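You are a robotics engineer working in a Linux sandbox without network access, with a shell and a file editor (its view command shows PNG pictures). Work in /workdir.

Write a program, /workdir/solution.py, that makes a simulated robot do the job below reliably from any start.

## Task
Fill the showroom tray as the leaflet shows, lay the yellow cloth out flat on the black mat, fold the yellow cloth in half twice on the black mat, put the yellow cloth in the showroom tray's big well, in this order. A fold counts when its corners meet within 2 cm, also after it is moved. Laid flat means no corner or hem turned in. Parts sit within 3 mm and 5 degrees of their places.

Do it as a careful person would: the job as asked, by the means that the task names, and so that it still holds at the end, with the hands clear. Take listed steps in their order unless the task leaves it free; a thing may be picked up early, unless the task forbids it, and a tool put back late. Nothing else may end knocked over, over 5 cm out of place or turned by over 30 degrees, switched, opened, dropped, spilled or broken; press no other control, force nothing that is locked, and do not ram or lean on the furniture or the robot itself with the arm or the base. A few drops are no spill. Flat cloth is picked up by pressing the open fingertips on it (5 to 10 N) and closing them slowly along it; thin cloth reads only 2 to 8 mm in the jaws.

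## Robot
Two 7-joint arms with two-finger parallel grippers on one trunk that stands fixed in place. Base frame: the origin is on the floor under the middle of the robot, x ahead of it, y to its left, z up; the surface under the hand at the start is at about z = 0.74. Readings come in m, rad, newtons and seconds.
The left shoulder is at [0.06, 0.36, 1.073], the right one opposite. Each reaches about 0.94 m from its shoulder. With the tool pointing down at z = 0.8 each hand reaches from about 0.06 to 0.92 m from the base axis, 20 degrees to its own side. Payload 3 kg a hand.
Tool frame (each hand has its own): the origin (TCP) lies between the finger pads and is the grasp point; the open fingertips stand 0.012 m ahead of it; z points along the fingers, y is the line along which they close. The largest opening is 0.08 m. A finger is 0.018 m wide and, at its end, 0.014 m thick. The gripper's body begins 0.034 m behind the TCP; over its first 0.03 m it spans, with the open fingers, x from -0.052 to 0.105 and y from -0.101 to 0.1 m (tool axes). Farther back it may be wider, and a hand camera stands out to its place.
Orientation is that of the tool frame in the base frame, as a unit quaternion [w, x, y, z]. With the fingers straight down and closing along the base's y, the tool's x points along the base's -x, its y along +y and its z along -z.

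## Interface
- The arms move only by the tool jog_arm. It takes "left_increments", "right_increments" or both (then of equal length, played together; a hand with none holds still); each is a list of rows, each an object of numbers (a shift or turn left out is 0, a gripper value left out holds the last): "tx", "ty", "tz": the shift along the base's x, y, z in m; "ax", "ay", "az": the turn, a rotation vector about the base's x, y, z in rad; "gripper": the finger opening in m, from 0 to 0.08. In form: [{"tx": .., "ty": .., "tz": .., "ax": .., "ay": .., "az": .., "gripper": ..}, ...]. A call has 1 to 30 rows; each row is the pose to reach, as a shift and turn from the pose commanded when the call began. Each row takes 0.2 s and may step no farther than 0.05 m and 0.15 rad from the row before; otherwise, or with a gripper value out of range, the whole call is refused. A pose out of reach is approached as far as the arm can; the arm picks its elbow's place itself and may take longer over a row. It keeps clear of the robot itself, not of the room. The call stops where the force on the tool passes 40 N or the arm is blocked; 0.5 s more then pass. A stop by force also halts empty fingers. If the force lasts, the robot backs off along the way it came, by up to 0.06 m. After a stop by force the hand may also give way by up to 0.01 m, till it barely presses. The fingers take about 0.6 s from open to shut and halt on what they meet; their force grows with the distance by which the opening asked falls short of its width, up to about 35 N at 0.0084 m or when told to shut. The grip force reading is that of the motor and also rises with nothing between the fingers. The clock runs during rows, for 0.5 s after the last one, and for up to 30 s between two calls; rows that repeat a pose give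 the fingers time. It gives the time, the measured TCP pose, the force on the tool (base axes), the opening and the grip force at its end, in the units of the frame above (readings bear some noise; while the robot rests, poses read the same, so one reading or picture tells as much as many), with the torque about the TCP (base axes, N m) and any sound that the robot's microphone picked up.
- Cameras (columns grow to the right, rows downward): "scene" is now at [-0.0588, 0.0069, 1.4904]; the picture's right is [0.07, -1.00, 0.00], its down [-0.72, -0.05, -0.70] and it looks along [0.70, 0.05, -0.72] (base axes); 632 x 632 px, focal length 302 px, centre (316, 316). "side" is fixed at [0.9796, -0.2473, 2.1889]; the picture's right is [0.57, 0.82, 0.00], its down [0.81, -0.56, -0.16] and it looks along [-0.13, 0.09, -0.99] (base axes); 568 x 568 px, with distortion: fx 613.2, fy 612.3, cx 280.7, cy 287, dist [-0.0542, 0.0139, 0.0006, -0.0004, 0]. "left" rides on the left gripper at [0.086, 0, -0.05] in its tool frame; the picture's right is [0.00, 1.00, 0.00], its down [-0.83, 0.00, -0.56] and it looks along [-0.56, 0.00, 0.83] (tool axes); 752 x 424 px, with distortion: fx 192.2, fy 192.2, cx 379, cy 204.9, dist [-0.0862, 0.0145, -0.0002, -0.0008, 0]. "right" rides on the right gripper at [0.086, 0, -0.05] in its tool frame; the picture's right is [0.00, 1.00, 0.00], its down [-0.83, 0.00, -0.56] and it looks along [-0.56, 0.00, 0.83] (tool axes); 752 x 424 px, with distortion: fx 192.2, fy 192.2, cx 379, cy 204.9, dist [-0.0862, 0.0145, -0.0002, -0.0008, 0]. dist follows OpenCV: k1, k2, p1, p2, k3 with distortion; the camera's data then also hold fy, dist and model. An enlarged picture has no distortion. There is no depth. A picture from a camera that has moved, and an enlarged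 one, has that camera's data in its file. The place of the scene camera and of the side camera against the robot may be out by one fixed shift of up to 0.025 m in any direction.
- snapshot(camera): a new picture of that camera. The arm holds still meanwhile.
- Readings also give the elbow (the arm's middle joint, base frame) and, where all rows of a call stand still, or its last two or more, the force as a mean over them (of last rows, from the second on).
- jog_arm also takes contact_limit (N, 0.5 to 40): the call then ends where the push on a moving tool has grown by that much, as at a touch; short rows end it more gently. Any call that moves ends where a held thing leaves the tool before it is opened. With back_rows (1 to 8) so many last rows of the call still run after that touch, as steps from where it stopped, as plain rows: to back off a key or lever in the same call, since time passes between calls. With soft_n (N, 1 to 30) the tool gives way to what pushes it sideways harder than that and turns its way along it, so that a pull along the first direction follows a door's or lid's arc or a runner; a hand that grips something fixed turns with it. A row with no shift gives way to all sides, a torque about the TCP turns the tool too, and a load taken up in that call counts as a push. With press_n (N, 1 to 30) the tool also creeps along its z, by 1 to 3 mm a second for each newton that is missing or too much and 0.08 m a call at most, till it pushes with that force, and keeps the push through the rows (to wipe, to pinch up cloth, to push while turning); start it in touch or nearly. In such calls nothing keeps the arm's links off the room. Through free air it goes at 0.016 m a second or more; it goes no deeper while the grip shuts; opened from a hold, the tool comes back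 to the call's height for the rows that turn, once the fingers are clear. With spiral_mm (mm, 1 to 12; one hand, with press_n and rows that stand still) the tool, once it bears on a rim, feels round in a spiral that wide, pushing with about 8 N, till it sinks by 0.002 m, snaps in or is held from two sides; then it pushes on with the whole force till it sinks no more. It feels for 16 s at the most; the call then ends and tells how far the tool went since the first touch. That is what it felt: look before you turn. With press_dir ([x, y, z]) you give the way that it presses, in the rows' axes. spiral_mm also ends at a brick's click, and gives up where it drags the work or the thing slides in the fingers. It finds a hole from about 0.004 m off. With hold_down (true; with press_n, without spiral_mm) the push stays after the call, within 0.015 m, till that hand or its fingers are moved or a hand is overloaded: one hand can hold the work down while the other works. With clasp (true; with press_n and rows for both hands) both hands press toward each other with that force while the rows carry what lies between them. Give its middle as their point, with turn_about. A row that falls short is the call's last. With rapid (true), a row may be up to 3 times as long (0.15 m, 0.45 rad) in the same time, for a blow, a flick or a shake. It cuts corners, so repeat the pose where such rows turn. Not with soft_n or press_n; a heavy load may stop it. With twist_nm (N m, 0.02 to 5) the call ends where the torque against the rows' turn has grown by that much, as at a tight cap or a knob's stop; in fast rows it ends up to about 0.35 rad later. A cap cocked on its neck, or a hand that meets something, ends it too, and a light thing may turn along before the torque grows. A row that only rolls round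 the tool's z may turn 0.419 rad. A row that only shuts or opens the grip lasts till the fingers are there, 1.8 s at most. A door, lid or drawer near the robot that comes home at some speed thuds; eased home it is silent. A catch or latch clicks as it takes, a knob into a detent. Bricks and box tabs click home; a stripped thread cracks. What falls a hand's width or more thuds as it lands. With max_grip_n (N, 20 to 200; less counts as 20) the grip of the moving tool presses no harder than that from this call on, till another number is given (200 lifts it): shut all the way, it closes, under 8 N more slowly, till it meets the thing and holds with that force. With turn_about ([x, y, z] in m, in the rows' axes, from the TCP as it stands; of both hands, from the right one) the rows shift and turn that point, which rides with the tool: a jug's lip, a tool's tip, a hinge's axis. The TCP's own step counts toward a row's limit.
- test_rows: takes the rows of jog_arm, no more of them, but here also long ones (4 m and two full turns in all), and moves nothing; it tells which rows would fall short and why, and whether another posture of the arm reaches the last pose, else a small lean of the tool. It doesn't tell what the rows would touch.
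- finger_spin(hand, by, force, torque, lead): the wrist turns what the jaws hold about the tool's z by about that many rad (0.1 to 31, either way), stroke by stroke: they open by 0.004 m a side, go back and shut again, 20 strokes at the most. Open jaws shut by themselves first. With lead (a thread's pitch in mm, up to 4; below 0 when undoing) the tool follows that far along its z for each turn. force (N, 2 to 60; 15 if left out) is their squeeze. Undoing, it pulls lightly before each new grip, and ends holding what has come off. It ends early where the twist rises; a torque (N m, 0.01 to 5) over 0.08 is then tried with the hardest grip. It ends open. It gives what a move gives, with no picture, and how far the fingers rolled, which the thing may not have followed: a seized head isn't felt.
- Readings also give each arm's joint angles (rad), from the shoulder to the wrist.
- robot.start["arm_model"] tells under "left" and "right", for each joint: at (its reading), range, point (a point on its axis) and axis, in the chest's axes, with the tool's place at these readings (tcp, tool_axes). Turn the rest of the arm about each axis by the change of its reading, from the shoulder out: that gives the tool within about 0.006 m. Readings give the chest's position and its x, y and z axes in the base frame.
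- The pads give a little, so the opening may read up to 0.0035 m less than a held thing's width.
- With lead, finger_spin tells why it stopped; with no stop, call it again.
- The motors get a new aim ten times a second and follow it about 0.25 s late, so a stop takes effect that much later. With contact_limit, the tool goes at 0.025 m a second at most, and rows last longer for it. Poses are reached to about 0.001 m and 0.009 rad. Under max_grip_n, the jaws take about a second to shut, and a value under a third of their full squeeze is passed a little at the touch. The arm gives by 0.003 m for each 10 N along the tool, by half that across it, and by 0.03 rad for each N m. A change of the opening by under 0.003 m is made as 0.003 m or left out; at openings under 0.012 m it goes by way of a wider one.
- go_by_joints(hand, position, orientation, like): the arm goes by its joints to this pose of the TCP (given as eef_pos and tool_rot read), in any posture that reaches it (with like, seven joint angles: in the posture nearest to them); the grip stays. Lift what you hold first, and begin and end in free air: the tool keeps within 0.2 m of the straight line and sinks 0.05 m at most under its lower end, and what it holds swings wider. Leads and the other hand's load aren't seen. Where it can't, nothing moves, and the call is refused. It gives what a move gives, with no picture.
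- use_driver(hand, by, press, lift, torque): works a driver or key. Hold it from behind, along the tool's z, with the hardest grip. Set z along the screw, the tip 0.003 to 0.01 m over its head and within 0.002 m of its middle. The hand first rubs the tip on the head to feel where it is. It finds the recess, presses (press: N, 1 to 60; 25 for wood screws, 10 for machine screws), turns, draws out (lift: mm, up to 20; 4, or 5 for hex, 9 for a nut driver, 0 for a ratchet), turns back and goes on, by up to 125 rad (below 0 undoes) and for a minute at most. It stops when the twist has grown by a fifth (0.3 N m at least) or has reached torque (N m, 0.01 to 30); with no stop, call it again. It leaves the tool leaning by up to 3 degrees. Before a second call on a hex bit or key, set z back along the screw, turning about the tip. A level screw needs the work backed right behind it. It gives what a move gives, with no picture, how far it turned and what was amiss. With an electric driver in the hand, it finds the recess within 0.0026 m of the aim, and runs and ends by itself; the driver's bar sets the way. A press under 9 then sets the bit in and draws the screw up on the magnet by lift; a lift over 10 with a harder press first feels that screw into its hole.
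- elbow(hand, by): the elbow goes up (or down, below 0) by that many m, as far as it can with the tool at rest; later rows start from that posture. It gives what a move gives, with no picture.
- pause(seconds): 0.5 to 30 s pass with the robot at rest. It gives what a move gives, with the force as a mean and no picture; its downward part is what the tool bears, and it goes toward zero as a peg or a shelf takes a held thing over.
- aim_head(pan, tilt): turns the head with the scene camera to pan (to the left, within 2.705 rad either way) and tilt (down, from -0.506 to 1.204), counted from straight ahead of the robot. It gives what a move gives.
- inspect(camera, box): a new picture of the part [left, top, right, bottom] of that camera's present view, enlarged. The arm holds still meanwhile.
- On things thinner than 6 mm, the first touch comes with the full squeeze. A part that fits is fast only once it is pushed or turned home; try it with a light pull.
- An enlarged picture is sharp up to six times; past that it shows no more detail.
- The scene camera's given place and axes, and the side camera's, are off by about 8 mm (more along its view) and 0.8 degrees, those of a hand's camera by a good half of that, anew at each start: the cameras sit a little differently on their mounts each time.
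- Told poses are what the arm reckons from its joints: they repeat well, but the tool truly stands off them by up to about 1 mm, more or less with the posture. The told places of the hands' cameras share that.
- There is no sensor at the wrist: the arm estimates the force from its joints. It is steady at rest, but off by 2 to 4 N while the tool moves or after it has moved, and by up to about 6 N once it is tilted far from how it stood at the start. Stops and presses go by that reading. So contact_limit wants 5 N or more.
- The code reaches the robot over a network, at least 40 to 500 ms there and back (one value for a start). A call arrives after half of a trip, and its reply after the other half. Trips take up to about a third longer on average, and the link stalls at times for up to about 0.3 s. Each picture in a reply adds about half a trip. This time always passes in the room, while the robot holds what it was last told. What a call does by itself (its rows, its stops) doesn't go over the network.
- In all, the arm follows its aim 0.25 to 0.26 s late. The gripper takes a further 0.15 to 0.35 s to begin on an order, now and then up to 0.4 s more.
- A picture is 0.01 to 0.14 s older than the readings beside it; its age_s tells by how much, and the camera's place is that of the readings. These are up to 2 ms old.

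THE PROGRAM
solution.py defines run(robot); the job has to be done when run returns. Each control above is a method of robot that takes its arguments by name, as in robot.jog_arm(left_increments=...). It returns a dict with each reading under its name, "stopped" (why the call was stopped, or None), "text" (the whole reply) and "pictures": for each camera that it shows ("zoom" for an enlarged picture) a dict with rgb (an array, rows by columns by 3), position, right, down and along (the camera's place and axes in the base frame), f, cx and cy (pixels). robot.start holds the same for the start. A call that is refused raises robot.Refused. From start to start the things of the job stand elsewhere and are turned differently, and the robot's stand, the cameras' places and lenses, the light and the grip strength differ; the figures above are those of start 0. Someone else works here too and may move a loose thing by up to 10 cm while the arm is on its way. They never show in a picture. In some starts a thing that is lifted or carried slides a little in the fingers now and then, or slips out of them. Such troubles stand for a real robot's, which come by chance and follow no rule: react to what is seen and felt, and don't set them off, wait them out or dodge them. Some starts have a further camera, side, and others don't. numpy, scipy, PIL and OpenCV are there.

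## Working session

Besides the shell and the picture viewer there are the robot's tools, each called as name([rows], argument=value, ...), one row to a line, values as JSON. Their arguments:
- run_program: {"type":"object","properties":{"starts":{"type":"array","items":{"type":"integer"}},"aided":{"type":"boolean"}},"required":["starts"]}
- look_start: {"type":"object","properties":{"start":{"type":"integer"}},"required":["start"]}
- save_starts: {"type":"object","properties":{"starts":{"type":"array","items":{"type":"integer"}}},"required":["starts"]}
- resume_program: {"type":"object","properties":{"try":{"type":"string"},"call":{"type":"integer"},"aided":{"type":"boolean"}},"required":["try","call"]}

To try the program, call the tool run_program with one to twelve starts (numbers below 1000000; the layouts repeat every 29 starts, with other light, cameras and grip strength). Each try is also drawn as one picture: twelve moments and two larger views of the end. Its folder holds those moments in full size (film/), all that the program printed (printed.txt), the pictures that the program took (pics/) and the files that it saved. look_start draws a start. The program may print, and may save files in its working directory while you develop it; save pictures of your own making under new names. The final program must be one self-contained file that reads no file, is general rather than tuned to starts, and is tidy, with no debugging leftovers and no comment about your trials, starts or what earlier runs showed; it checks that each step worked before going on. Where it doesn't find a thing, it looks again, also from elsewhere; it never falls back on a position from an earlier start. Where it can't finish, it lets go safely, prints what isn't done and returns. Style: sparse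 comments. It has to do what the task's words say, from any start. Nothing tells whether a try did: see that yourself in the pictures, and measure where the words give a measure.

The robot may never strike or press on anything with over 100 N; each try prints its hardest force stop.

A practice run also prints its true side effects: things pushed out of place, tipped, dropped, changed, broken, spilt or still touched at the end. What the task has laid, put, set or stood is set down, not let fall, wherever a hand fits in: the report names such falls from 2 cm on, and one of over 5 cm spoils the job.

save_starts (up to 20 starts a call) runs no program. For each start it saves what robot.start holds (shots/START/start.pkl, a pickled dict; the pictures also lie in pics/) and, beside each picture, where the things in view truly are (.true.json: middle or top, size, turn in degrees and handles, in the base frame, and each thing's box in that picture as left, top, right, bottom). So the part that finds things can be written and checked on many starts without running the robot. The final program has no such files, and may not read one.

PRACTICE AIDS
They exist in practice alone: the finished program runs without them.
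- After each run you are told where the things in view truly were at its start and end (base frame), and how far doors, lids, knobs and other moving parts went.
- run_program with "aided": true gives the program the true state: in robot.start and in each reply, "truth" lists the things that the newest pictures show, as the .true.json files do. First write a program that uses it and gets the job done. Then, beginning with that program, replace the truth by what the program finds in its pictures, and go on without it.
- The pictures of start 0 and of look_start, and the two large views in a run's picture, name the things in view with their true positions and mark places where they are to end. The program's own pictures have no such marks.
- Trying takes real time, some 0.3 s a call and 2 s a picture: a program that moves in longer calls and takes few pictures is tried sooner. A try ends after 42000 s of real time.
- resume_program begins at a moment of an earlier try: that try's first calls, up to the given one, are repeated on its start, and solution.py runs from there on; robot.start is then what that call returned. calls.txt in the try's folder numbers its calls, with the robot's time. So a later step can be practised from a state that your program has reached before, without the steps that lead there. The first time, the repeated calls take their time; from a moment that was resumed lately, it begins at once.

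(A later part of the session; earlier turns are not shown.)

```bash
cd /workdir && ls -la . src dev && cat src/a_core.py
```

```text
.:
total 104
drwxr-xr-x 10 agent agent  4096 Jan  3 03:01 .
drwxr-xr-x 22 root  root   4096 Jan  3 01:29 ..
drwxr-xr-x  2 agent agent  4096 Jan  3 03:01 __pycache__
drwxr-xr-x  2 agent agent  4096 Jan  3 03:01 dev
drwxr-xr-x  2 agent agent  4096 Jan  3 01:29 pics
drwxr-xr-x 23 agent agent  4096 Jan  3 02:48 runs
drwxr-xr-x 31 agent agent  4096 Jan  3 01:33 shots
-rw-r--r--  1 agent agent 63449 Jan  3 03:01 solution.py
drwxr-xr-x  2 agent agent  4096 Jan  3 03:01 src
drwxr-xr-x  3 agent agent  4096 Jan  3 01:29 start0
drwxr-xr-x  2 agent agent  4096 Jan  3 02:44 tmp

dev:
total 136
drwxr-xr-x  2 agent agent 4096 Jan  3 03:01 .
drwxr-xr-x 10 agent agent 4096 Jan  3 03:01 ..
-rw-r--r--  1 agent agent 2807 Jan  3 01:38 base.py
-rw-r--r--  1 agent agent 1737 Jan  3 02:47 dbg.py
-rw-r--r--  1 agent agent 2498 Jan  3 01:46 e1.py
-rw-r--r--  1 agent agent 1418 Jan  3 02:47 e10.py
-rw-r--r--  1 agent agent 1615 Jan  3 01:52 e2.py
-rw-r--r--  1 agent agent 1154 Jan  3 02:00 e3.py
-rw-r--r--  1 agent agent 1651 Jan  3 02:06 e4.py
-rw-r--r--  1 agent agent  474 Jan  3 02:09 e5.py
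-rw-r--r--  1 agent agent 1599 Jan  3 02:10 e6.py
-rw-r--r--  1 agent agent 1507 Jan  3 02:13 e7.py
-rw-r--r--  1 agent agent 1484 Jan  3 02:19 e8.py
-rw-r--r--  1 agent agent 1668 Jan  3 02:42 e9.py
-rw-r--r--  1 agent agent  970 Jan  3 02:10 exp.py
-rw-r--r--  1 agent agent 1847 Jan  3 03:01 hooks.py
-rwxr-xr-x  1 agent agent  256 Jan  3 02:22 last.sh
-rw-r--r--  1 agent agent  480 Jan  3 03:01 m_tray.py
-rwxr-xr-x  1 agent agent  127 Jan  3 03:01 mk.sh
-rw-r--r--  1 agent agent  670 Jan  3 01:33 mont.py
-rw-r--r--  1 agent agent 1651 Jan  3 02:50 off.py
-rw-r--r--  1 agent agent  607 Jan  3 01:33 summ.py
-rw-r--r--  1 agent agent 2576 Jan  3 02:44 t1.py
-rw-r--r--  1 agent agent 1204 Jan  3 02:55 t10.py
-rw-r--r--  1 agent agent 1373 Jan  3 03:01 t11.py
-rw-r--r--  1 agent agent 1038 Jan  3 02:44 t2.py
-rw-r--r--  1 agent agent 2061 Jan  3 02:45 t3.py
-rw-r--r--  1 agent agent 1572 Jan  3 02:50 t4.py
-rw-r--r--  1 agent agent 1966 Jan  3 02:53 t5.py
-rw-r--r--  1 agent agent  757 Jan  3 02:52 t6.py
-rw-r--r--  1 agent agent 1667 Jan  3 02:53 t7.py
-rw-r--r--  1 agent agent  919 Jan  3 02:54 t8.py
-rw-r--r--  1 agent agent  561 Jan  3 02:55 t9.py
-rw-r--r--  1 agent agent  263 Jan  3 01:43 truth.py

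src:
total 80
drwxr-xr-x  2 agent agent  4096 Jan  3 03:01 .
drwxr-xr-x 10 agent agent  4096 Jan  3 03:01 ..
-rw-r--r--  1 agent agent 11657 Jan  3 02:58 a_core.py
-rw-r--r--  1 agent agent 18465 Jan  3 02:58 b_see.py
-rw-r--r--  1 agent agent 12458 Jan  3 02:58 c_room.py
-rw-r--r--  1 agent agent 16517 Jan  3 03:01 d_tray.py
-rw-r--r--  1 agent agent   288 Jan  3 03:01 f_main.py
"""Fill the showroom tray, lay the cloth flat, fold it twice and put it in the big well."""
import copy
import itertools
import math

import cv2
import numpy as np
from scipy import ndimage, optimize
from scipy.spatial.transform import Rotation

UP = np.array([0.0, 0.0, 1.0])
TIP = 0.012


class Trouble(Exception):
    """A step failed and could not be made good."""


def norm(v):
    return float(np.linalg.norm(v))


def unit(v):
    return np.asarray(v, float) / max(norm(v), 1e-12)


def wrap(a, period=2 * math.pi):
    return (a + period / 2) % period - period / 2


def heading(v):
    return math.atan2(v[1], v[0])


def along(a):
    return np.array([math.cos(a), math.sin(a)])


def perp(v):
    return np.array([-v[1], v[0]])


def at(xy, z):
    return np.array([xy[0], xy[1], z], float)


def rot_z(a):
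    c, s = math.cos(a), math.sin(a)
    return np.array([[c, -s, 0], [s, c, 0], [0, 0, 1.0]])


def rot_vec(v):
    return cv2.Rodrigues(np.asarray(v, float))[0]


def tool_rot(angles):
    """Yaw of the camera side, pitch of the fingers toward that side, roll along the jaws."""
    yaw, pitch, roll = np.moveaxis(np.asarray(angles, float), -1, 0)
    return Rotation.from_euler('ZYX', np.stack([yaw, -pitch, roll + math.pi], -1)).as_matrix()


def row_count(change, speed):
    return max(1, math.ceil(max(norm(change[:3]) / (0.2 * speed), np.abs(change[3:]).sum() / 0.135)))


def raised(pose, by):
    return pose + np.array([0, 0, by, 0, 0, 0])


def level(pose, z):
    return raised(pose, z - pose[2])


def tool_angles(rot, near_yaw):
    yaw = math.atan2(rot[1, 0], rot[0, 0])
    return np.array([near_yaw + wrap(yaw - near_yaw), math.asin(np.clip(rot[2, 0], -1, 1)),
                     math.atan2(-rot[2, 1], -rot[2, 2])])


# ---------------------------------------------------------------- arms

class Arm:
    def __init__(self, rig, name):
        self.rig, self.name = rig, name
        self.side = 1 if name == 'left' else -1
        model = rig.robot.start['arm_model'][name]
        points = np.array(model['point'])
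        self.shoulder = points[0] + rig.robot.start['chest position']
        self.stretch = norm(points[3] - points[0]) + norm(points[4] - points[3])
        tool_z = np.array(model['tool_axes'])[:, 2]
        hand = np.array(model['tcp']) - points[5]
        self.hand_length = abs(float(hand @ tool_z))
        self.hand_offset = math.sqrt(hand @ hand - self.hand_length ** 2)
        self.angles = np.array([self.side * math.pi, 0, 0])
        self.opening = 0.08

    def read(self, key):
        return self.rig.last[f'{self.name}_{key}']

    @property
    def pos(self):
        return np.array(self.read('eef_pos'))

    @property
    def rot(self):
        w, x, y, z = self.read('tool_rot')
        return Rotation.from_quat([x, y, z, w]).as_matrix()

    @property
    def width(self):
        return self.read('grip_width')

    @property
    def pose(self):
        return np.r_[self.pos, self.angles]

    def azimuth(self, p):
        out = np.asarray(p)[..., :2] - self.shoulder[:2]
        return np.arctan2(out[..., 1], out[..., 0])

    def wrist(self, poses):
        axis = tool_rot(poses[..., 3:])[..., 2]
        back = poses[..., :3] - self.hand_length * axis
        out = back - self.shoulder
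        out = out - (out * axis).sum(-1, keepdims=True) * axis
        return back - self.hand_offset * out / np.linalg.norm(out, axis=-1, keepdims=True)

    def slack(self, poses):
        """Reach to spare at these poses (position and angles), in m; below 0 also past the wrist's range."""
        poses = np.asarray(poses, float)
        turn = self.side * (poses[..., 3] - self.azimuth(poses))
        spare = self.stretch - np.linalg.norm(self.wrist(poses) - self.shoulder, axis=-1)
        return np.where((turn < -0.35) | (turn > 5.0), -1.0, spare)

    def unwrap(self, poses):
        """The same poses, their yaws turned into the wrist's range."""
        poses = np.array(poses, float)
        azimuth = self.azimuth(poses)
        poses[..., 3] = azimuth + self.side * ((self.side * (poses[..., 3] - azimuth) + 0.8) % (2 * math.pi) - 0.8)
        return poses

    def settle(self, pose):
        """Go to a pose in free air by the joints, into the plain elbow-up posture."""
        p, angles, azimuth = pose[:3], pose[3:], self.azimuth(pose)
        x, y, z, w = Rotation.from_matrix(tool_rot(angles)).as_quat()
        like = [-self.side * azimuth, 0.6, 0, 1.6, 0, 1.0, self.side * (angles[0] - azimuth) - math.pi]
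        reply = self.rig.robot.go_by_joints(hand=self.name, position=[float(v) for v in p],
                                            orientation=[w, x, y, z], like=[float(v) for v in like])
        self.angles = np.array(angles, float)
        self.rig.note(reply)

    def go(self, *stops, **options):
        return self.rig.go({self: stops}, **options)

    def grip(self, opening, rows=3, **options):
        self.opening = opening
        return self.rig.jog({self: [{'gripper': opening}] * rows}, **options)


class Rig:
    def __init__(self, robot):
        self.robot = robot
        self.last = robot.start
        self.left, self.right = Arm(self, 'left'), Arm(self, 'right')
        self.arms = (self.left, self.right)
        self.note(robot.start)
        self.head = Camera(self, 'scene')
        for arm in self.arms:
            arm.camera = Camera(self, arm.name, arm)

    def note(self, reply):
        self.last = reply
        for arm in self.arms:
            arm.angles = tool_angles(arm.rot, arm.angles[0])
        return reply

    def other(self, arm):
        return self.left if arm is self.right else self.right

    def jog(self, rows, **options):
        return self.note(self.robot.jog_arm(**{f'{a.name}_increments': r for a, r in rows.items()}, **options))

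    def pause(self, seconds):
        self.note(self.robot.pause(seconds=seconds))

    def go(self, stops, speed=0.22, opening=None, **options):
        """Move each arm through its poses, in step with the other; tell whether they got there."""
        path = {arm: [arm.pose] for arm in stops}
        for ends in zip(*stops.values()):
            count = max(row_count(end - path[arm][-1], speed) for arm, end in zip(stops, ends))
            for arm, end in zip(stops, ends):
                path[arm] += list(np.linspace(path[arm][-1], end, count + 1)[1:])
        total = len(next(iter(path.values()))) - 1
        done = 0
        while done < total:
            count = min(30, total - done)
            while any(abs(path[a][done + k][3] - path[a][done][3]) > 2.6 for a in path for k in range(count + 1)):
                count -= 1
            rows = {arm: self.rows(arm, path[arm][done:done + count + 1], opening) for arm in path}
            reply = self.jog(rows, **options)
            if reply['stopped'] or 'out of reach' in reply['text']:
                return False
            done += count
        return True

    @staticmethod
    def rows(arm, poses, opening):
        p0, r0 = arm.pos, arm.rot
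        shift_lag = poses[0][:3] - p0
        turn_lag = Rotation.from_matrix(tool_rot(poses[0][3:]) @ r0.T).as_rotvec()
        if opening is not None:
            arm.opening = opening
        rows = []
        for k, pose in enumerate(poses[1:], 1):
            caught = min(1.0, k * 0.004 / max(norm(shift_lag), 1e-9), k * 0.01 / max(norm(turn_lag), 1e-9))
            shift = pose[:3] - p0 - (1 - caught) * shift_lag
            turn = Rotation.from_matrix(tool_rot(pose[3:]) @ r0.T @ rot_vec((caught - 1) * turn_lag)).as_rotvec()
            row = dict(zip(('tx', 'ty', 'tz', 'ax', 'ay', 'az'), map(float, np.r_[shift, turn])))
            if opening is not None:
                row['gripper'] = float(opening)
            rows.append(row)
        return rows


# ---------------------------------------------------------------- cameras

class View:
    """One picture; its camera's told place is corrected by that camera's mount error."""

    def __init__(self, data, camera):
        self.rgb, self.camera = data['rgb'], camera
        self.told_pos = np.array(data['position'], float)
        u, _, vt = np.linalg.svd(np.array([data['right'], data['down'], data['along']], float).T)
        self.told_rot = u @ vt
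        self.focal = np.array([data['f'], data.get('fy', data['f'])])
        self.centre = np.array([data['cx'], data['cy']]) - 0.5
        self.dist = np.array(data['dist'], float) if 'dist' in data else None
        self.size = np.array(self.rgb.shape[1::-1])
        self.hands = {arm.name: (arm.pos, arm.rot, arm.width) for arm in camera.rig.arms}
        self.tints = {}

    def pose(self):
        mount = self.camera.mount
        return self.told_pos + self.told_rot @ mount[:3], self.told_rot @ rot_vec(mount[3:])

    @property
    def eye(self):
        return self.pose()[0]

    def project(self, points):
        pos, rot = self.pose()
        q = (np.asarray(points, float) - pos) @ rot
        xy = q[..., :2] / np.maximum(q[..., 2:], 1e-3)
        if self.dist is not None:
            k1, k2, p1, p2, k3 = self.dist
            x, y = xy[..., 0], xy[..., 1]
            r2 = x * x + y * y
            k = 1 + r2 * (k1 + r2 * (k2 + r2 * k3))
            xy = np.stack([x * k + 2 * p1 * x * y + p2 * (r2 + 2 * x * x),
                           y * k + p1 * (r2 + 2 * y * y) + 2 * p2 * x * y], -1)
        return xy * self.focal + self.centre

    def rays(self, pixels):
        pixels = np.asarray(pixels, float)
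        xy = ((pixels - self.centre) / self.focal).reshape(-1, 1, 2)
        if self.dist is not None:
            xy = cv2.undistortPointsIter(xy, np.eye(3), self.dist, None, None,
                                         (cv2.TERM_CRITERIA_COUNT, 30, 0))
        return (np.c_[xy.reshape(-1, 2), np.ones(len(xy))] @ self.pose()[1].T).reshape(*pixels.shape[:-1], 3)

    def on_plane(self, pixels, z):
        pos, rays = self.eye, self.rays(pixels)
        return pos + rays * (z - pos[2]) / rays[..., 2:]

    def sees(self, pixels, margin=0):
        return np.all((pixels >= margin) & (pixels <= self.size - 1 - margin), -1)


class Camera:
    def __init__(self, rig, name, arm=None):
        self.rig, self.name, self.arm = rig, name, arm
        self.mount = np.zeros(6)
        self.gain = np.ones(3)
        pictures = rig.robot.start['pictures']
        self.whole = View(pictures[name], self) if name in pictures else None

    def snap(self):
        self.whole = View(self.rig.robot.snapshot(camera=self.name)['pictures'][self.name], self)
        return self.whole

    def expected(self):
        """The last whole view, moved to where the camera is now."""
        view = copy.copy(self.whole or self.snap())
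        if self.arm:
            pos, rot, _ = view.hands[self.name]
            turn = self.arm.rot @ rot.T
            view.told_pos, view.told_rot = self.arm.pos + turn @ (view.told_pos - pos), turn @ view.told_rot
        return view

    def zoom(self, points):
        """An enlarged picture that holds these points."""
        view = self.expected()
        pixels = np.clip(view.project(np.reshape(points, (-1, 3))), 0, view.size)
        half = np.maximum(np.ptp(pixels, axis=0) / 2, view.size / 14)
        middle = np.clip((pixels.max(0) + pixels.min(0)) / 2, view.size / 14, view.size * 13 / 14)
        box = np.r_[np.maximum(middle - half, 0), np.minimum(middle + half, view.size)]
        reply = self.rig.robot.inspect(camera=self.name, box=[int(v) for v in box])
        return View(reply['pictures']['zoom'], self)


def cube(centre, half):
    return np.asarray(centre) + np.array(list(itertools.product((-1, 1), repeat=3))) * half
```

```bash
cd /workdir && cat src/b_see.py
```

```text
# ---------------------------------------------------------------- colours

# hue, hue tolerance, and the saturations over which a pixel comes to count
COLOURS = {'red': (0, 11, 0.2, 0.5), 'orange': (25, 12, 0.2, 0.55), 'yellow': (50, 13, 0.2, 0.5),
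           'green': (130, 35, 0.14, 0.42), 'purple': (272, 24, 0.18, 0.45),
           'blue': (216, 20, 0.12, 0.26), 'sky': (203, 20, 0.14, 0.34)}


def ramp(v, low, high):
    return np.clip((v - low) / (high - low), 0, 1)


def balance(view):
    """Take the camera's colour cast from the bright, nearly grey parts of a wide picture."""
    rgb = cv2.blur(view.rgb, (5, 5))[::3, ::3].reshape(-1, 3).astype(float)
    top = rgb.max(1)
    grey = rgb[(np.ptp(rgb, axis=1) < 0.22 * top) & (top < 250)]
    grey = grey[grey.sum(1) >= np.percentile(grey.sum(1), 60)]
    view.camera.gain = 1 / np.median(grey / grey.mean(1, keepdims=True), axis=0)


def tint(view, colour):
    """How plainly each pixel shows that colour, from 0 to 1."""
    if 'hsv' not in view.tints:
        rgb = cv2.GaussianBlur(view.rgb.astype(np.float32), (0, 0), 0.6) * (view.camera.gain / 255)
        view.tints['hsv'] = cv2.split(cv2.cvtColor(rgb.astype(np.float32), cv2.COLOR_RGB2HSV))
    if colour not in view.tints:
        h, s, v = view.tints['hsv']
        hue, spread, low, high = COLOURS[colour]
        dark = (0.18, 0.3) if colour in ('blue', 'sky') else (0.07, 0.16)
        view.tints[colour] = (ramp(np.abs(wrap(h - hue, 360)), 1.3 * spread, 0.7 * spread) *
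                              ramp(s, low, high) * ramp(v, *dark)).astype(np.float32)
    return view.tints[colour]


def sample(image, pixels):
    pixels = np.asarray(pixels, np.float32)
    flat = pixels.reshape(-1, pixels.shape[-2], 2)
    values = cv2.remap(image, flat[..., 0], flat[..., 1], cv2.INTER_LINEAR, borderMode=cv2.BORDER_REPLICATE)
    return values.reshape(pixels.shape[:-1] + image.shape[2:])


# ---------------------------------------------------------------- shapes

def outline(hx, hy, radius):
    turns = np.linspace(0, math.pi / 2, 9 if radius else 1)
    return np.array([np.array([hx - radius, hy - radius]) * sign + radius * along(t + k * math.pi / 2)
                     for k, sign in enumerate(((1, 1), (-1, 1), (-1, -1), (1, -1))) for t in turns])


def solid(hx, hy, radius, levels, centre=(0, 0)):
    """Corner points of a convex solid, from its outline and (height, inset) pairs."""
    return np.array([at(p + centre, z) for z, inset in levels
                     for p in outline(hx - inset, hy - inset, max(radius - inset, 0))])


def rim_distance(xy, half, radius):
    """Signed distance from a rounded rectangle about the origin."""
    q = np.abs(xy) - (np.asarray(half)[:2] - radius)
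    return np.linalg.norm(np.maximum(q, 0), axis=-1) + np.minimum(q.max(-1), 0) - radius


class Kind:
    """Its edges are outlines of coloured areas: (corner points, colour, side of the colour, what covers them)."""

    def __init__(self, name, half, radius, bodies, edges):
        self.name, self.half, self.radius = name, np.array(half), radius
        self.bodies, self.edges = bodies, edges
        self.round = radius == half[0]


def disc(radius, levels):
    return solid(radius, radius, radius, levels)


PACK_BODY = solid(0.019, 0.011, 0, [(-0.032, 0), (0.032, 0)])
WATCH_BODY = solid(0.0159, 0.0189, 0.0075, [(-0.0055, 0.0005), (-0.005, 0), (0.004, 0), (0.0055, 0.001)])
WATCH_FACE = solid(0.0139, 0.0169, 0.0055, [(0.0055, 0)])
CHARGER_BODY = disc(0.0168, [(-0.0065, 0.0005), (-0.006, 0), (0.006, 0), (0.0065, 0.0005)])
CHARGER_DOT = disc(0.0044, [(0.0065, 0)])
BOTTLE_FOOT = disc(0.0139, [(-0.04, 0.001), (-0.039, 0), (-0.026, 0)])
BOTTLE_LABEL = disc(0.0142, [(-0.026, 0), (0.003, 0)])
BOTTLE_SHOULDER = disc(0.0139, [(0.003, 0), (0.012, 0), (0.015, 0.002), (0.018, 0.006)])
BOTTLE_CAP = disc(0.0095, [(0.018, 0), (0.038, 0), (0.04, 0.002)])

PACK = Kind('strap pack', (0.019, 0.011, 0.032), 0, [PACK_BODY], [(PACK_BODY, None, 1, [])])
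WATCH = Kind('watch head', (0.016, 0.019, 0.0055), 0.0075, [WATCH_BODY],
             [(WATCH_BODY, None, 1, []), (WATCH_FACE, None, -1, [])])
CHARGER = Kind('charger', (0.017, 0.017, 0.0065), 0.017, [CHARGER_BODY],
               [(CHARGER_BODY, None, 1, []), (CHARGER_DOT, None, -1, [])])
BOTTLE = Kind('bottle', (0.014, 0.014, 0.04), 0.014, [np.r_[BOTTLE_FOOT, BOTTLE_SHOULDER], BOTTLE_CAP],
              [(BOTTLE_FOOT, None, 1, [BOTTLE_LABEL, BOTTLE_SHOULDER]), (BOTTLE_SHOULDER, None, 1, [BOTTLE_CAP])])

# The tray's frame has its origin on the floor of the big well, with the rings ahead.
ORDER = ('red', 'orange', 'purple', 'green')
POCKETS = {colour: np.array([0.132, -0.133 + 0.062 * k]) for k, colour in enumerate(ORDER)}
SLOTS = {colour: np.array([0.068 - 0.044 * k, -0.1355]) for k, colour in enumerate(ORDER)}
RINGS = [np.array([0.21, 0.06 - 0.05 * k]) for k in range(5)]
TRAY = Kind('tray', (0.168, 0.128, 0), 0, [],
            [(solid(0.015, 0.012, 0, [(0, 0)], POCKETS[colour]), colour, 1, []) for colour in ORDER])
TRAY_FLOOR = 0.008


class Thing:
    def __init__(self, kind, colour, pos, yaw=0.0):
        self.kind, self.colour = kind, colour
        self.pos, self.rot = np.array(pos, float), rot_z(yaw)
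        self.support = 0.0
        self.placed = self.button_known = False

    def __str__(self):
        return f'{self.colour} {self.kind.name}' if self.colour in ORDER else self.kind.name

    @property
    def yaw(self):
        return heading(self.rot[:, 0])

    def world(self, points):
        return self.pos + np.asarray(points) @ self.rot.T


def finger(opening, side):
    inner = opening / 2
    return np.array([[x * half, side * (inner + y), z] for x in (-1, 1) for z, half, near, far in
                     ((TIP, 0.009, 0, 0.014), (-0.008, 0.0105, 0, 0.018), (-0.034, 0.0105, 0.004, 0.028))
                     for y in (near, far)])


PALM = cube([-0.009, 0, -0.08], [0.043, 0.101, 0.046])
LENS = cube([0.068, 0, -0.06], [0.037, 0.028, 0.026])


def paint(mask, view, points, grow=0):
    hull = cv2.convexHull(np.clip(view.project(points), -4000, 4000).round().astype(np.int32))
    cv2.fillConvexPoly(mask, hull, 1)
    if grow:
        cv2.polylines(mask, [hull], True, 1, 2 * grow)


def hand_mask(view):
    """The pixels that the grippers hide."""
    if 'hands' not in view.tints:
        mask = np.zeros(view.rgb.shape[:2], np.uint8)
        for name, (pos, rot, width) in view.hands.items():
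            if name == view.camera.name:
                pieces = [cube([-0.012, 0, -0.058], [0.04, 0.101, 0.026])]
            else:
                pieces = [PALM, LENS, cube([0, 0, -0.22], [0.07, 0.07, 0.12])]
            for piece in pieces + [finger(width, 1), finger(width, -1)]:
                points = pos + piece @ rot.T
                depth = (points - view.eye) @ view.pose()[1][:, 2]
                if depth.min() > 0:
                    paint(mask, view, points, math.ceil(0.0008 * view.focal[0] / max(depth.mean(), 0.06)))
        view.tints['hands'] = mask
    return view.tints['hands']


def hidden_mask(view, thing, others):
    mask = hand_mask(view).copy()
    far = norm((thing.pos - view.eye)[:2])
    for other in others:
        if other is not thing and (norm((other.pos - view.eye)[:2]) < far or other.pos[2] > thing.pos[2] + 0.015):
            for body in other.kind.bodies:
                paint(mask, view, other.world(body), 2)
    return mask


# ---------------------------------------------------------------- fitting shapes to pictures

def find_edges(view, thing, others, reach):
    """Points on the thing's outlines, their normals, and how many pixels off the picture shows them."""
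    hidden, found = hidden_mask(view, thing, others), []
    for corners, colour, sense, covers in thing.kind.edges:
        mask = hidden.copy() if covers else hidden
        for cover in covers:
            paint(mask, view, thing.world(cover), 1)
        points = thing.world(corners)
        depth = (points.mean(0) - view.eye) @ view.pose()[1][:, 2]
        pixels = view.project(points)
        if depth < 0.03 or not view.sees(pixels).any():
            continue
        scale = view.focal[0] / depth
        hull = cv2.convexHull(pixels.astype(np.float32), returnPoints=False)[:, 0]
        loop = np.r_[hull, hull[0]]
        sides = np.diff(pixels[loop], axis=0)
        run = np.r_[0, np.cumsum(np.linalg.norm(sides, axis=1))]
        steps = np.arange(0.5, run[-1], max(2.0, 0.002 * scale))
        side = np.searchsorted(run, steps) - 1
        points = np.stack([np.interp(steps, run, points[loop, k]) for k in range(3)], -1)
        normals = np.c_[sides[side, 1], -sides[side, 0]] / np.diff(run)[side, None]
        pixels = view.project(points)
        spots = np.clip(pixels.round().astype(int), 0, view.size - 1)
        open_ = view.sees(pixels, 3) & (mask[spots[:, 1], spots[:, 0]] == 0)
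        if not open_.any():
            continue
        points, normals, pixels = points[open_], normals[open_], pixels[open_]
        span, flank = math.ceil(max(reach * scale, 2.5)), int(np.clip(0.0007 * scale, 2, 5))
        offsets = np.arange(-span - flank, span + flank + 1)
        lines = sample(tint(view, colour or thing.colour), pixels[:, None] + offsets[:, None] * normals[:, None])
        weights = np.r_[np.linspace(0.6, 1, flank), 0, -np.linspace(1, 0.6, flank)]
        drop = sense * ndimage.correlate1d(lines, weights / weights[:flank].sum(), axis=1)[:, flank:-flank]
        best = np.argmax(drop * (1 - 0.4 * np.linspace(-1, 1, 2 * span + 1) ** 2), axis=1)
        inner, rows = np.clip(best, 1, 2 * span - 1), np.arange(len(best))
        a, b, c = drop[rows, inner - 1], drop[rows, inner], drop[rows, inner + 1]
        miss = inner - span + np.clip(0.5 * (a - c) / np.minimum(a - 2 * b + c, -1e-6), -1, 1)
        found.append((points, normals, miss, ramp(b, 0.12, 0.35) * (best == inner), np.full(len(miss), scale)))
    return [np.concatenate(column) for column in zip(*found)]


ON_TABLE = np.array([0.02, 0.02, 3e-5, 1e-4, 1e-4, 0.3])
UPRIGHT = np.array([0.02, 0.02, 0.01, 1e-4, 1e-4, 0.3])
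FIXED = np.full(6, 1e-4)


def fit(things, views, others=(), play=ON_TABLE, frame=np.eye(3), cameras=(), reaches=(0.005, 0.003, 0.002, 0.001)):
    """Move the things, and the mounts of these cameras, till their outlines match the pictures."""
    spreads = [play * [1, 1, 1, 1, 1, 1e-3 if t.kind.round and play is ON_TABLE else 1] for t in things]
    spreads += [[0.005] * 3 + [0.01] * 3 if camera.arm else [0.015] * 3 + [0.02] * 3 for camera in cameras]
    spread = np.concatenate(spreads)
    state = np.r_[np.zeros(6 * len(things)), *(camera.mount for camera in cameras)]
    for reach in reaches:
        normal, pull = np.diag(spread ** -2.0), -state / spread ** 2
        for k, thing in enumerate(things):
            seen = agreed = 0.0
            for view in views:
                edges = find_edges(view, thing, others, reach)
                if not edges:
                    continue
                points, normals, miss, weight, scale = edges
                here = view.project(points)
                slope = np.stack([((view.project(points + 1e-4 * axis) - here) * normals).sum(1) / 1e-4
                                  for axis in np.eye(3)], -1)
                rows = np.zeros((len(miss), len(state)))
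                rows[:, 6 * k:6 * k + 6] = np.c_[slope @ frame, np.cross(points - thing.pos, slope) @ frame]
                if view.camera in cameras:
                    j, (eye, axes) = len(things) + cameras.index(view.camera), view.pose()
                    rows[:, 6 * j:6 * j + 6] = -np.c_[slope @ axes, np.cross(points - eye, slope) @ axes]
                sigma = 0.7 + 0.0003 * scale
                seen += len(miss)
                agreed += (weight * (np.abs(miss) < 1.5 * sigma)).sum()
                weight = weight / (1 + (miss / np.maximum(0.6 * reach * scale, sigma)) ** 2) / sigma ** 2
                weight *= min(1, 16 / len(miss))
                normal += rows.T @ (rows * weight[:, None])
                pull += rows.T @ (miss * weight)
            thing.support = agreed / (seen + 15)
        step = np.linalg.solve(normal, pull)
        state += step
        for thing, change in zip(things, step.reshape(-1, 6)):
            thing.pos = thing.pos + frame @ change[:3]
            thing.rot = rot_vec(frame @ change[3:]) @ thing.rot
        for camera, mount in zip(cameras, state.reshape(-1, 6)[len(things):]):
            camera.mount = mount.copy()
            for view in views:
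                view.tints.pop('hands', None)


def find_tray(view, table):
    """The tray, from the row of four coloured pocket floors."""
    spots = {}
    for colour in ORDER:
        count, _, stats, centres = cv2.connectedComponentsWithStats((tint(view, colour) > 0.5).astype(np.uint8))
        centres = centres[1:][stats[1:, cv2.CC_STAT_AREA] >= 12]
        if not len(centres):
            return None
        spots[colour] = view.on_plane(centres, table + TRAY_FLOOR)[:, :2]
    trays = []
    for red, green in itertools.product(spots['red'], spots['green']):
        between = [np.linalg.norm(spots[ORDER[k]] - (red + (green - red) * k / 3), axis=1).min() for k in (1, 2)]
        if abs(norm(green - red) - 0.186) < 0.02 and max(between) < 0.008:
            yaw = heading(green - red) - math.pi / 2
            origin = at((red + green) / 2, table + TRAY_FLOOR) - rot_z(yaw) @ at((POCKETS['red'] + POCKETS['green']) / 2, 0)
            trays.append(Thing(TRAY, None, origin, yaw))
            fit(trays[-1:], [view], play=UPRIGHT)
    return max((tray for tray in trays if tray.support > 0.5), key=lambda tray: tray.support, default=None)


def find_parts(kind, colour, views, table, box, others=(), count=1):
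    """The best supported upright things of that kind and colour within the box (low and high corner)."""
    cell = 0.0015
    grid = np.stack(np.meshgrid(*(np.arange(a - 0.03, b + 0.03, cell) for a, b in zip(*box)), indexing='ij'), -1)
    heights = {PACK: (0.006, 0.03, 0.058), BOTTLE: (0.006, 0.05)}.get(kind, (2 * kind.half[2] - 0.001,))
    total, seen = np.zeros(grid.shape[:2]), np.zeros(grid.shape[:2])
    for view, height in itertools.product(views, heights):
        pixels = view.project(np.dstack([grid, np.full(grid.shape[:2], table + height)]))
        shown = view.sees(pixels) & (sample(hand_mask(view), pixels) == 0)
        total += sample(tint(view, colour), pixels) * shown
        seen += shown
    plan = (total / np.maximum(seen, len(heights))).astype(np.float32)
    offsets = (np.stack(np.mgrid[-22:23, -22:23], -1) * cell)
    yaws = [0.0] if kind.round else np.arange(0, math.pi, math.pi / 18)
    scores = []
    for yaw in yaws:
        gap = rim_distance(offsets @ rot_z(yaw)[:2, :2], kind.half, kind.radius)
        inside = (gap < 0) & (gap > (-0.003 if kind is WATCH else -1))
        around = (gap > 0.002) & (gap < 0.007) | (gap < -0.005) & ~inside
        scores.append(cv2.filter2D(plan, -1, inside / inside.sum() - (1 if kind.half[2] < 0.01 else 0.5) * around / around.sum()))
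    score = np.max(scores, axis=0)
    score[(grid < box[0]).any(-1) | (grid > box[1]).any(-1)] = 0
    for other in others:
        score[np.linalg.norm(grid - other.pos[:2], axis=-1) < 0.02] = 0
    found = []
    for _ in range(count + 2):
        peak = np.unravel_index(np.argmax(score), score.shape)
        if score[peak] < 0.08:
            break
        thing = Thing(kind, colour, at(grid[peak], table + kind.half[2]), yaws[np.argmax([s[peak] for s in scores])])
        score[np.linalg.norm(grid - grid[peak], axis=-1) < 0.02] = 0
        fit([thing], views, others)
        if thing.support > 0.4 and all(norm(thing.pos - t.pos) > 0.02 for t in found):
            found.append(thing)
    return sorted(found, key=lambda t: -t.support)[:count]


def calibrate(camera, views, parts, table):
    """Find a camera's mount error from parts whose places are known."""
    packs = [part for part in parts if part.kind is PACK]
    shifts = [pack.pos - seen.pos for pack in packs for seen in
              find_parts(PACK, pack.colour, views[:1], table, (pack.pos[:2] - 0.06, pack.pos[:2] + 0.06))]
    if shifts:
        camera.mount[:3] += np.median(shifts, axis=0) @ views[0].told_rot
    copies = [copy.copy(part) for part in parts]
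    for used in (views[:1], views):
        fit(copies, used, copies, play=FIXED, cameras=[camera], reaches=(0.01, 0.007, 0.005, 0.003, 0.002, 0.001))
    return np.percentile([part.support for part in copies], 75) > 0.5


def button_side(view, watch, others):
    """+1 if the watch head's button is on its +x side, -1 if opposite, 0 if this view doesn't tell."""
    side = 1 if (view.eye - watch.pos) @ watch.rot[:, 0] > 0 else -1
    spot = np.array([[0, y, z] for y in (-0.001, 0, 0.001) for z in (-0.0012, -0.0004, 0.0004)])
    pixels = view.project(watch.world([(spot + [0.016, y, 0]) * [side, side, 1] for y in (0.007, -0.007, -0.001)]))
    if not view.sees(pixels, 2).all() or sample(hidden_mask(view, watch, others), pixels).any():
        return 0
    button, *plain = sample(tint(view, watch.colour), pixels).mean(1)
    if min(plain) < 0.4:
        return 0
    return side if button < 0.5 * min(plain) else -side if button > 0.8 * min(plain) else 0


def find_leaflet(views, tray, table):
    """A point on the leaning leaflet behind the tray and its normal, from where the views agree."""
    greys = [cv2.GaussianBlur(view.rgb.mean(-1).astype(np.float32), (0, 0), 0.008 * view.focal[0]) for view in views]
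    across, up = np.meshgrid(np.linspace(-0.08, 0.2, 50), np.linspace(0.02, 0.16, 25))

    def plane(p):
        return at(tray.world([p[0], 0, 0]), table), rot_z(tray.yaw + p[1]) @ rot_vec([0, p[2], 0])

    def discord(p):
        foot, axes = plane(p)
        points = foot + across[..., None] * axes[:, 1] + up[..., None] * axes[:, 2]
        shots = [(sample(grey, px), view.sees(px)) for view, grey in zip(views, greys) for px in [view.project(points)]]
        return -sum(np.corrcoef(a[m & n], b[m & n])[0, 1] for (a, m), (b, n) in itertools.combinations(shots, 2)
                    if (m & n).sum() > 300) / math.comb(len(views), 2)

    guess = min(itertools.product(np.arange(0.26, 0.42, 0.012), np.arange(-0.24, 0.25, 0.08), (0.35, 0.5)), key=discord)
    best = optimize.minimize(discord, guess, method='Nelder-Mead')
    foot, axes = plane(best.x)
    return (foot, -axes[:, 0]) if best.fun < -0.85 else None
```

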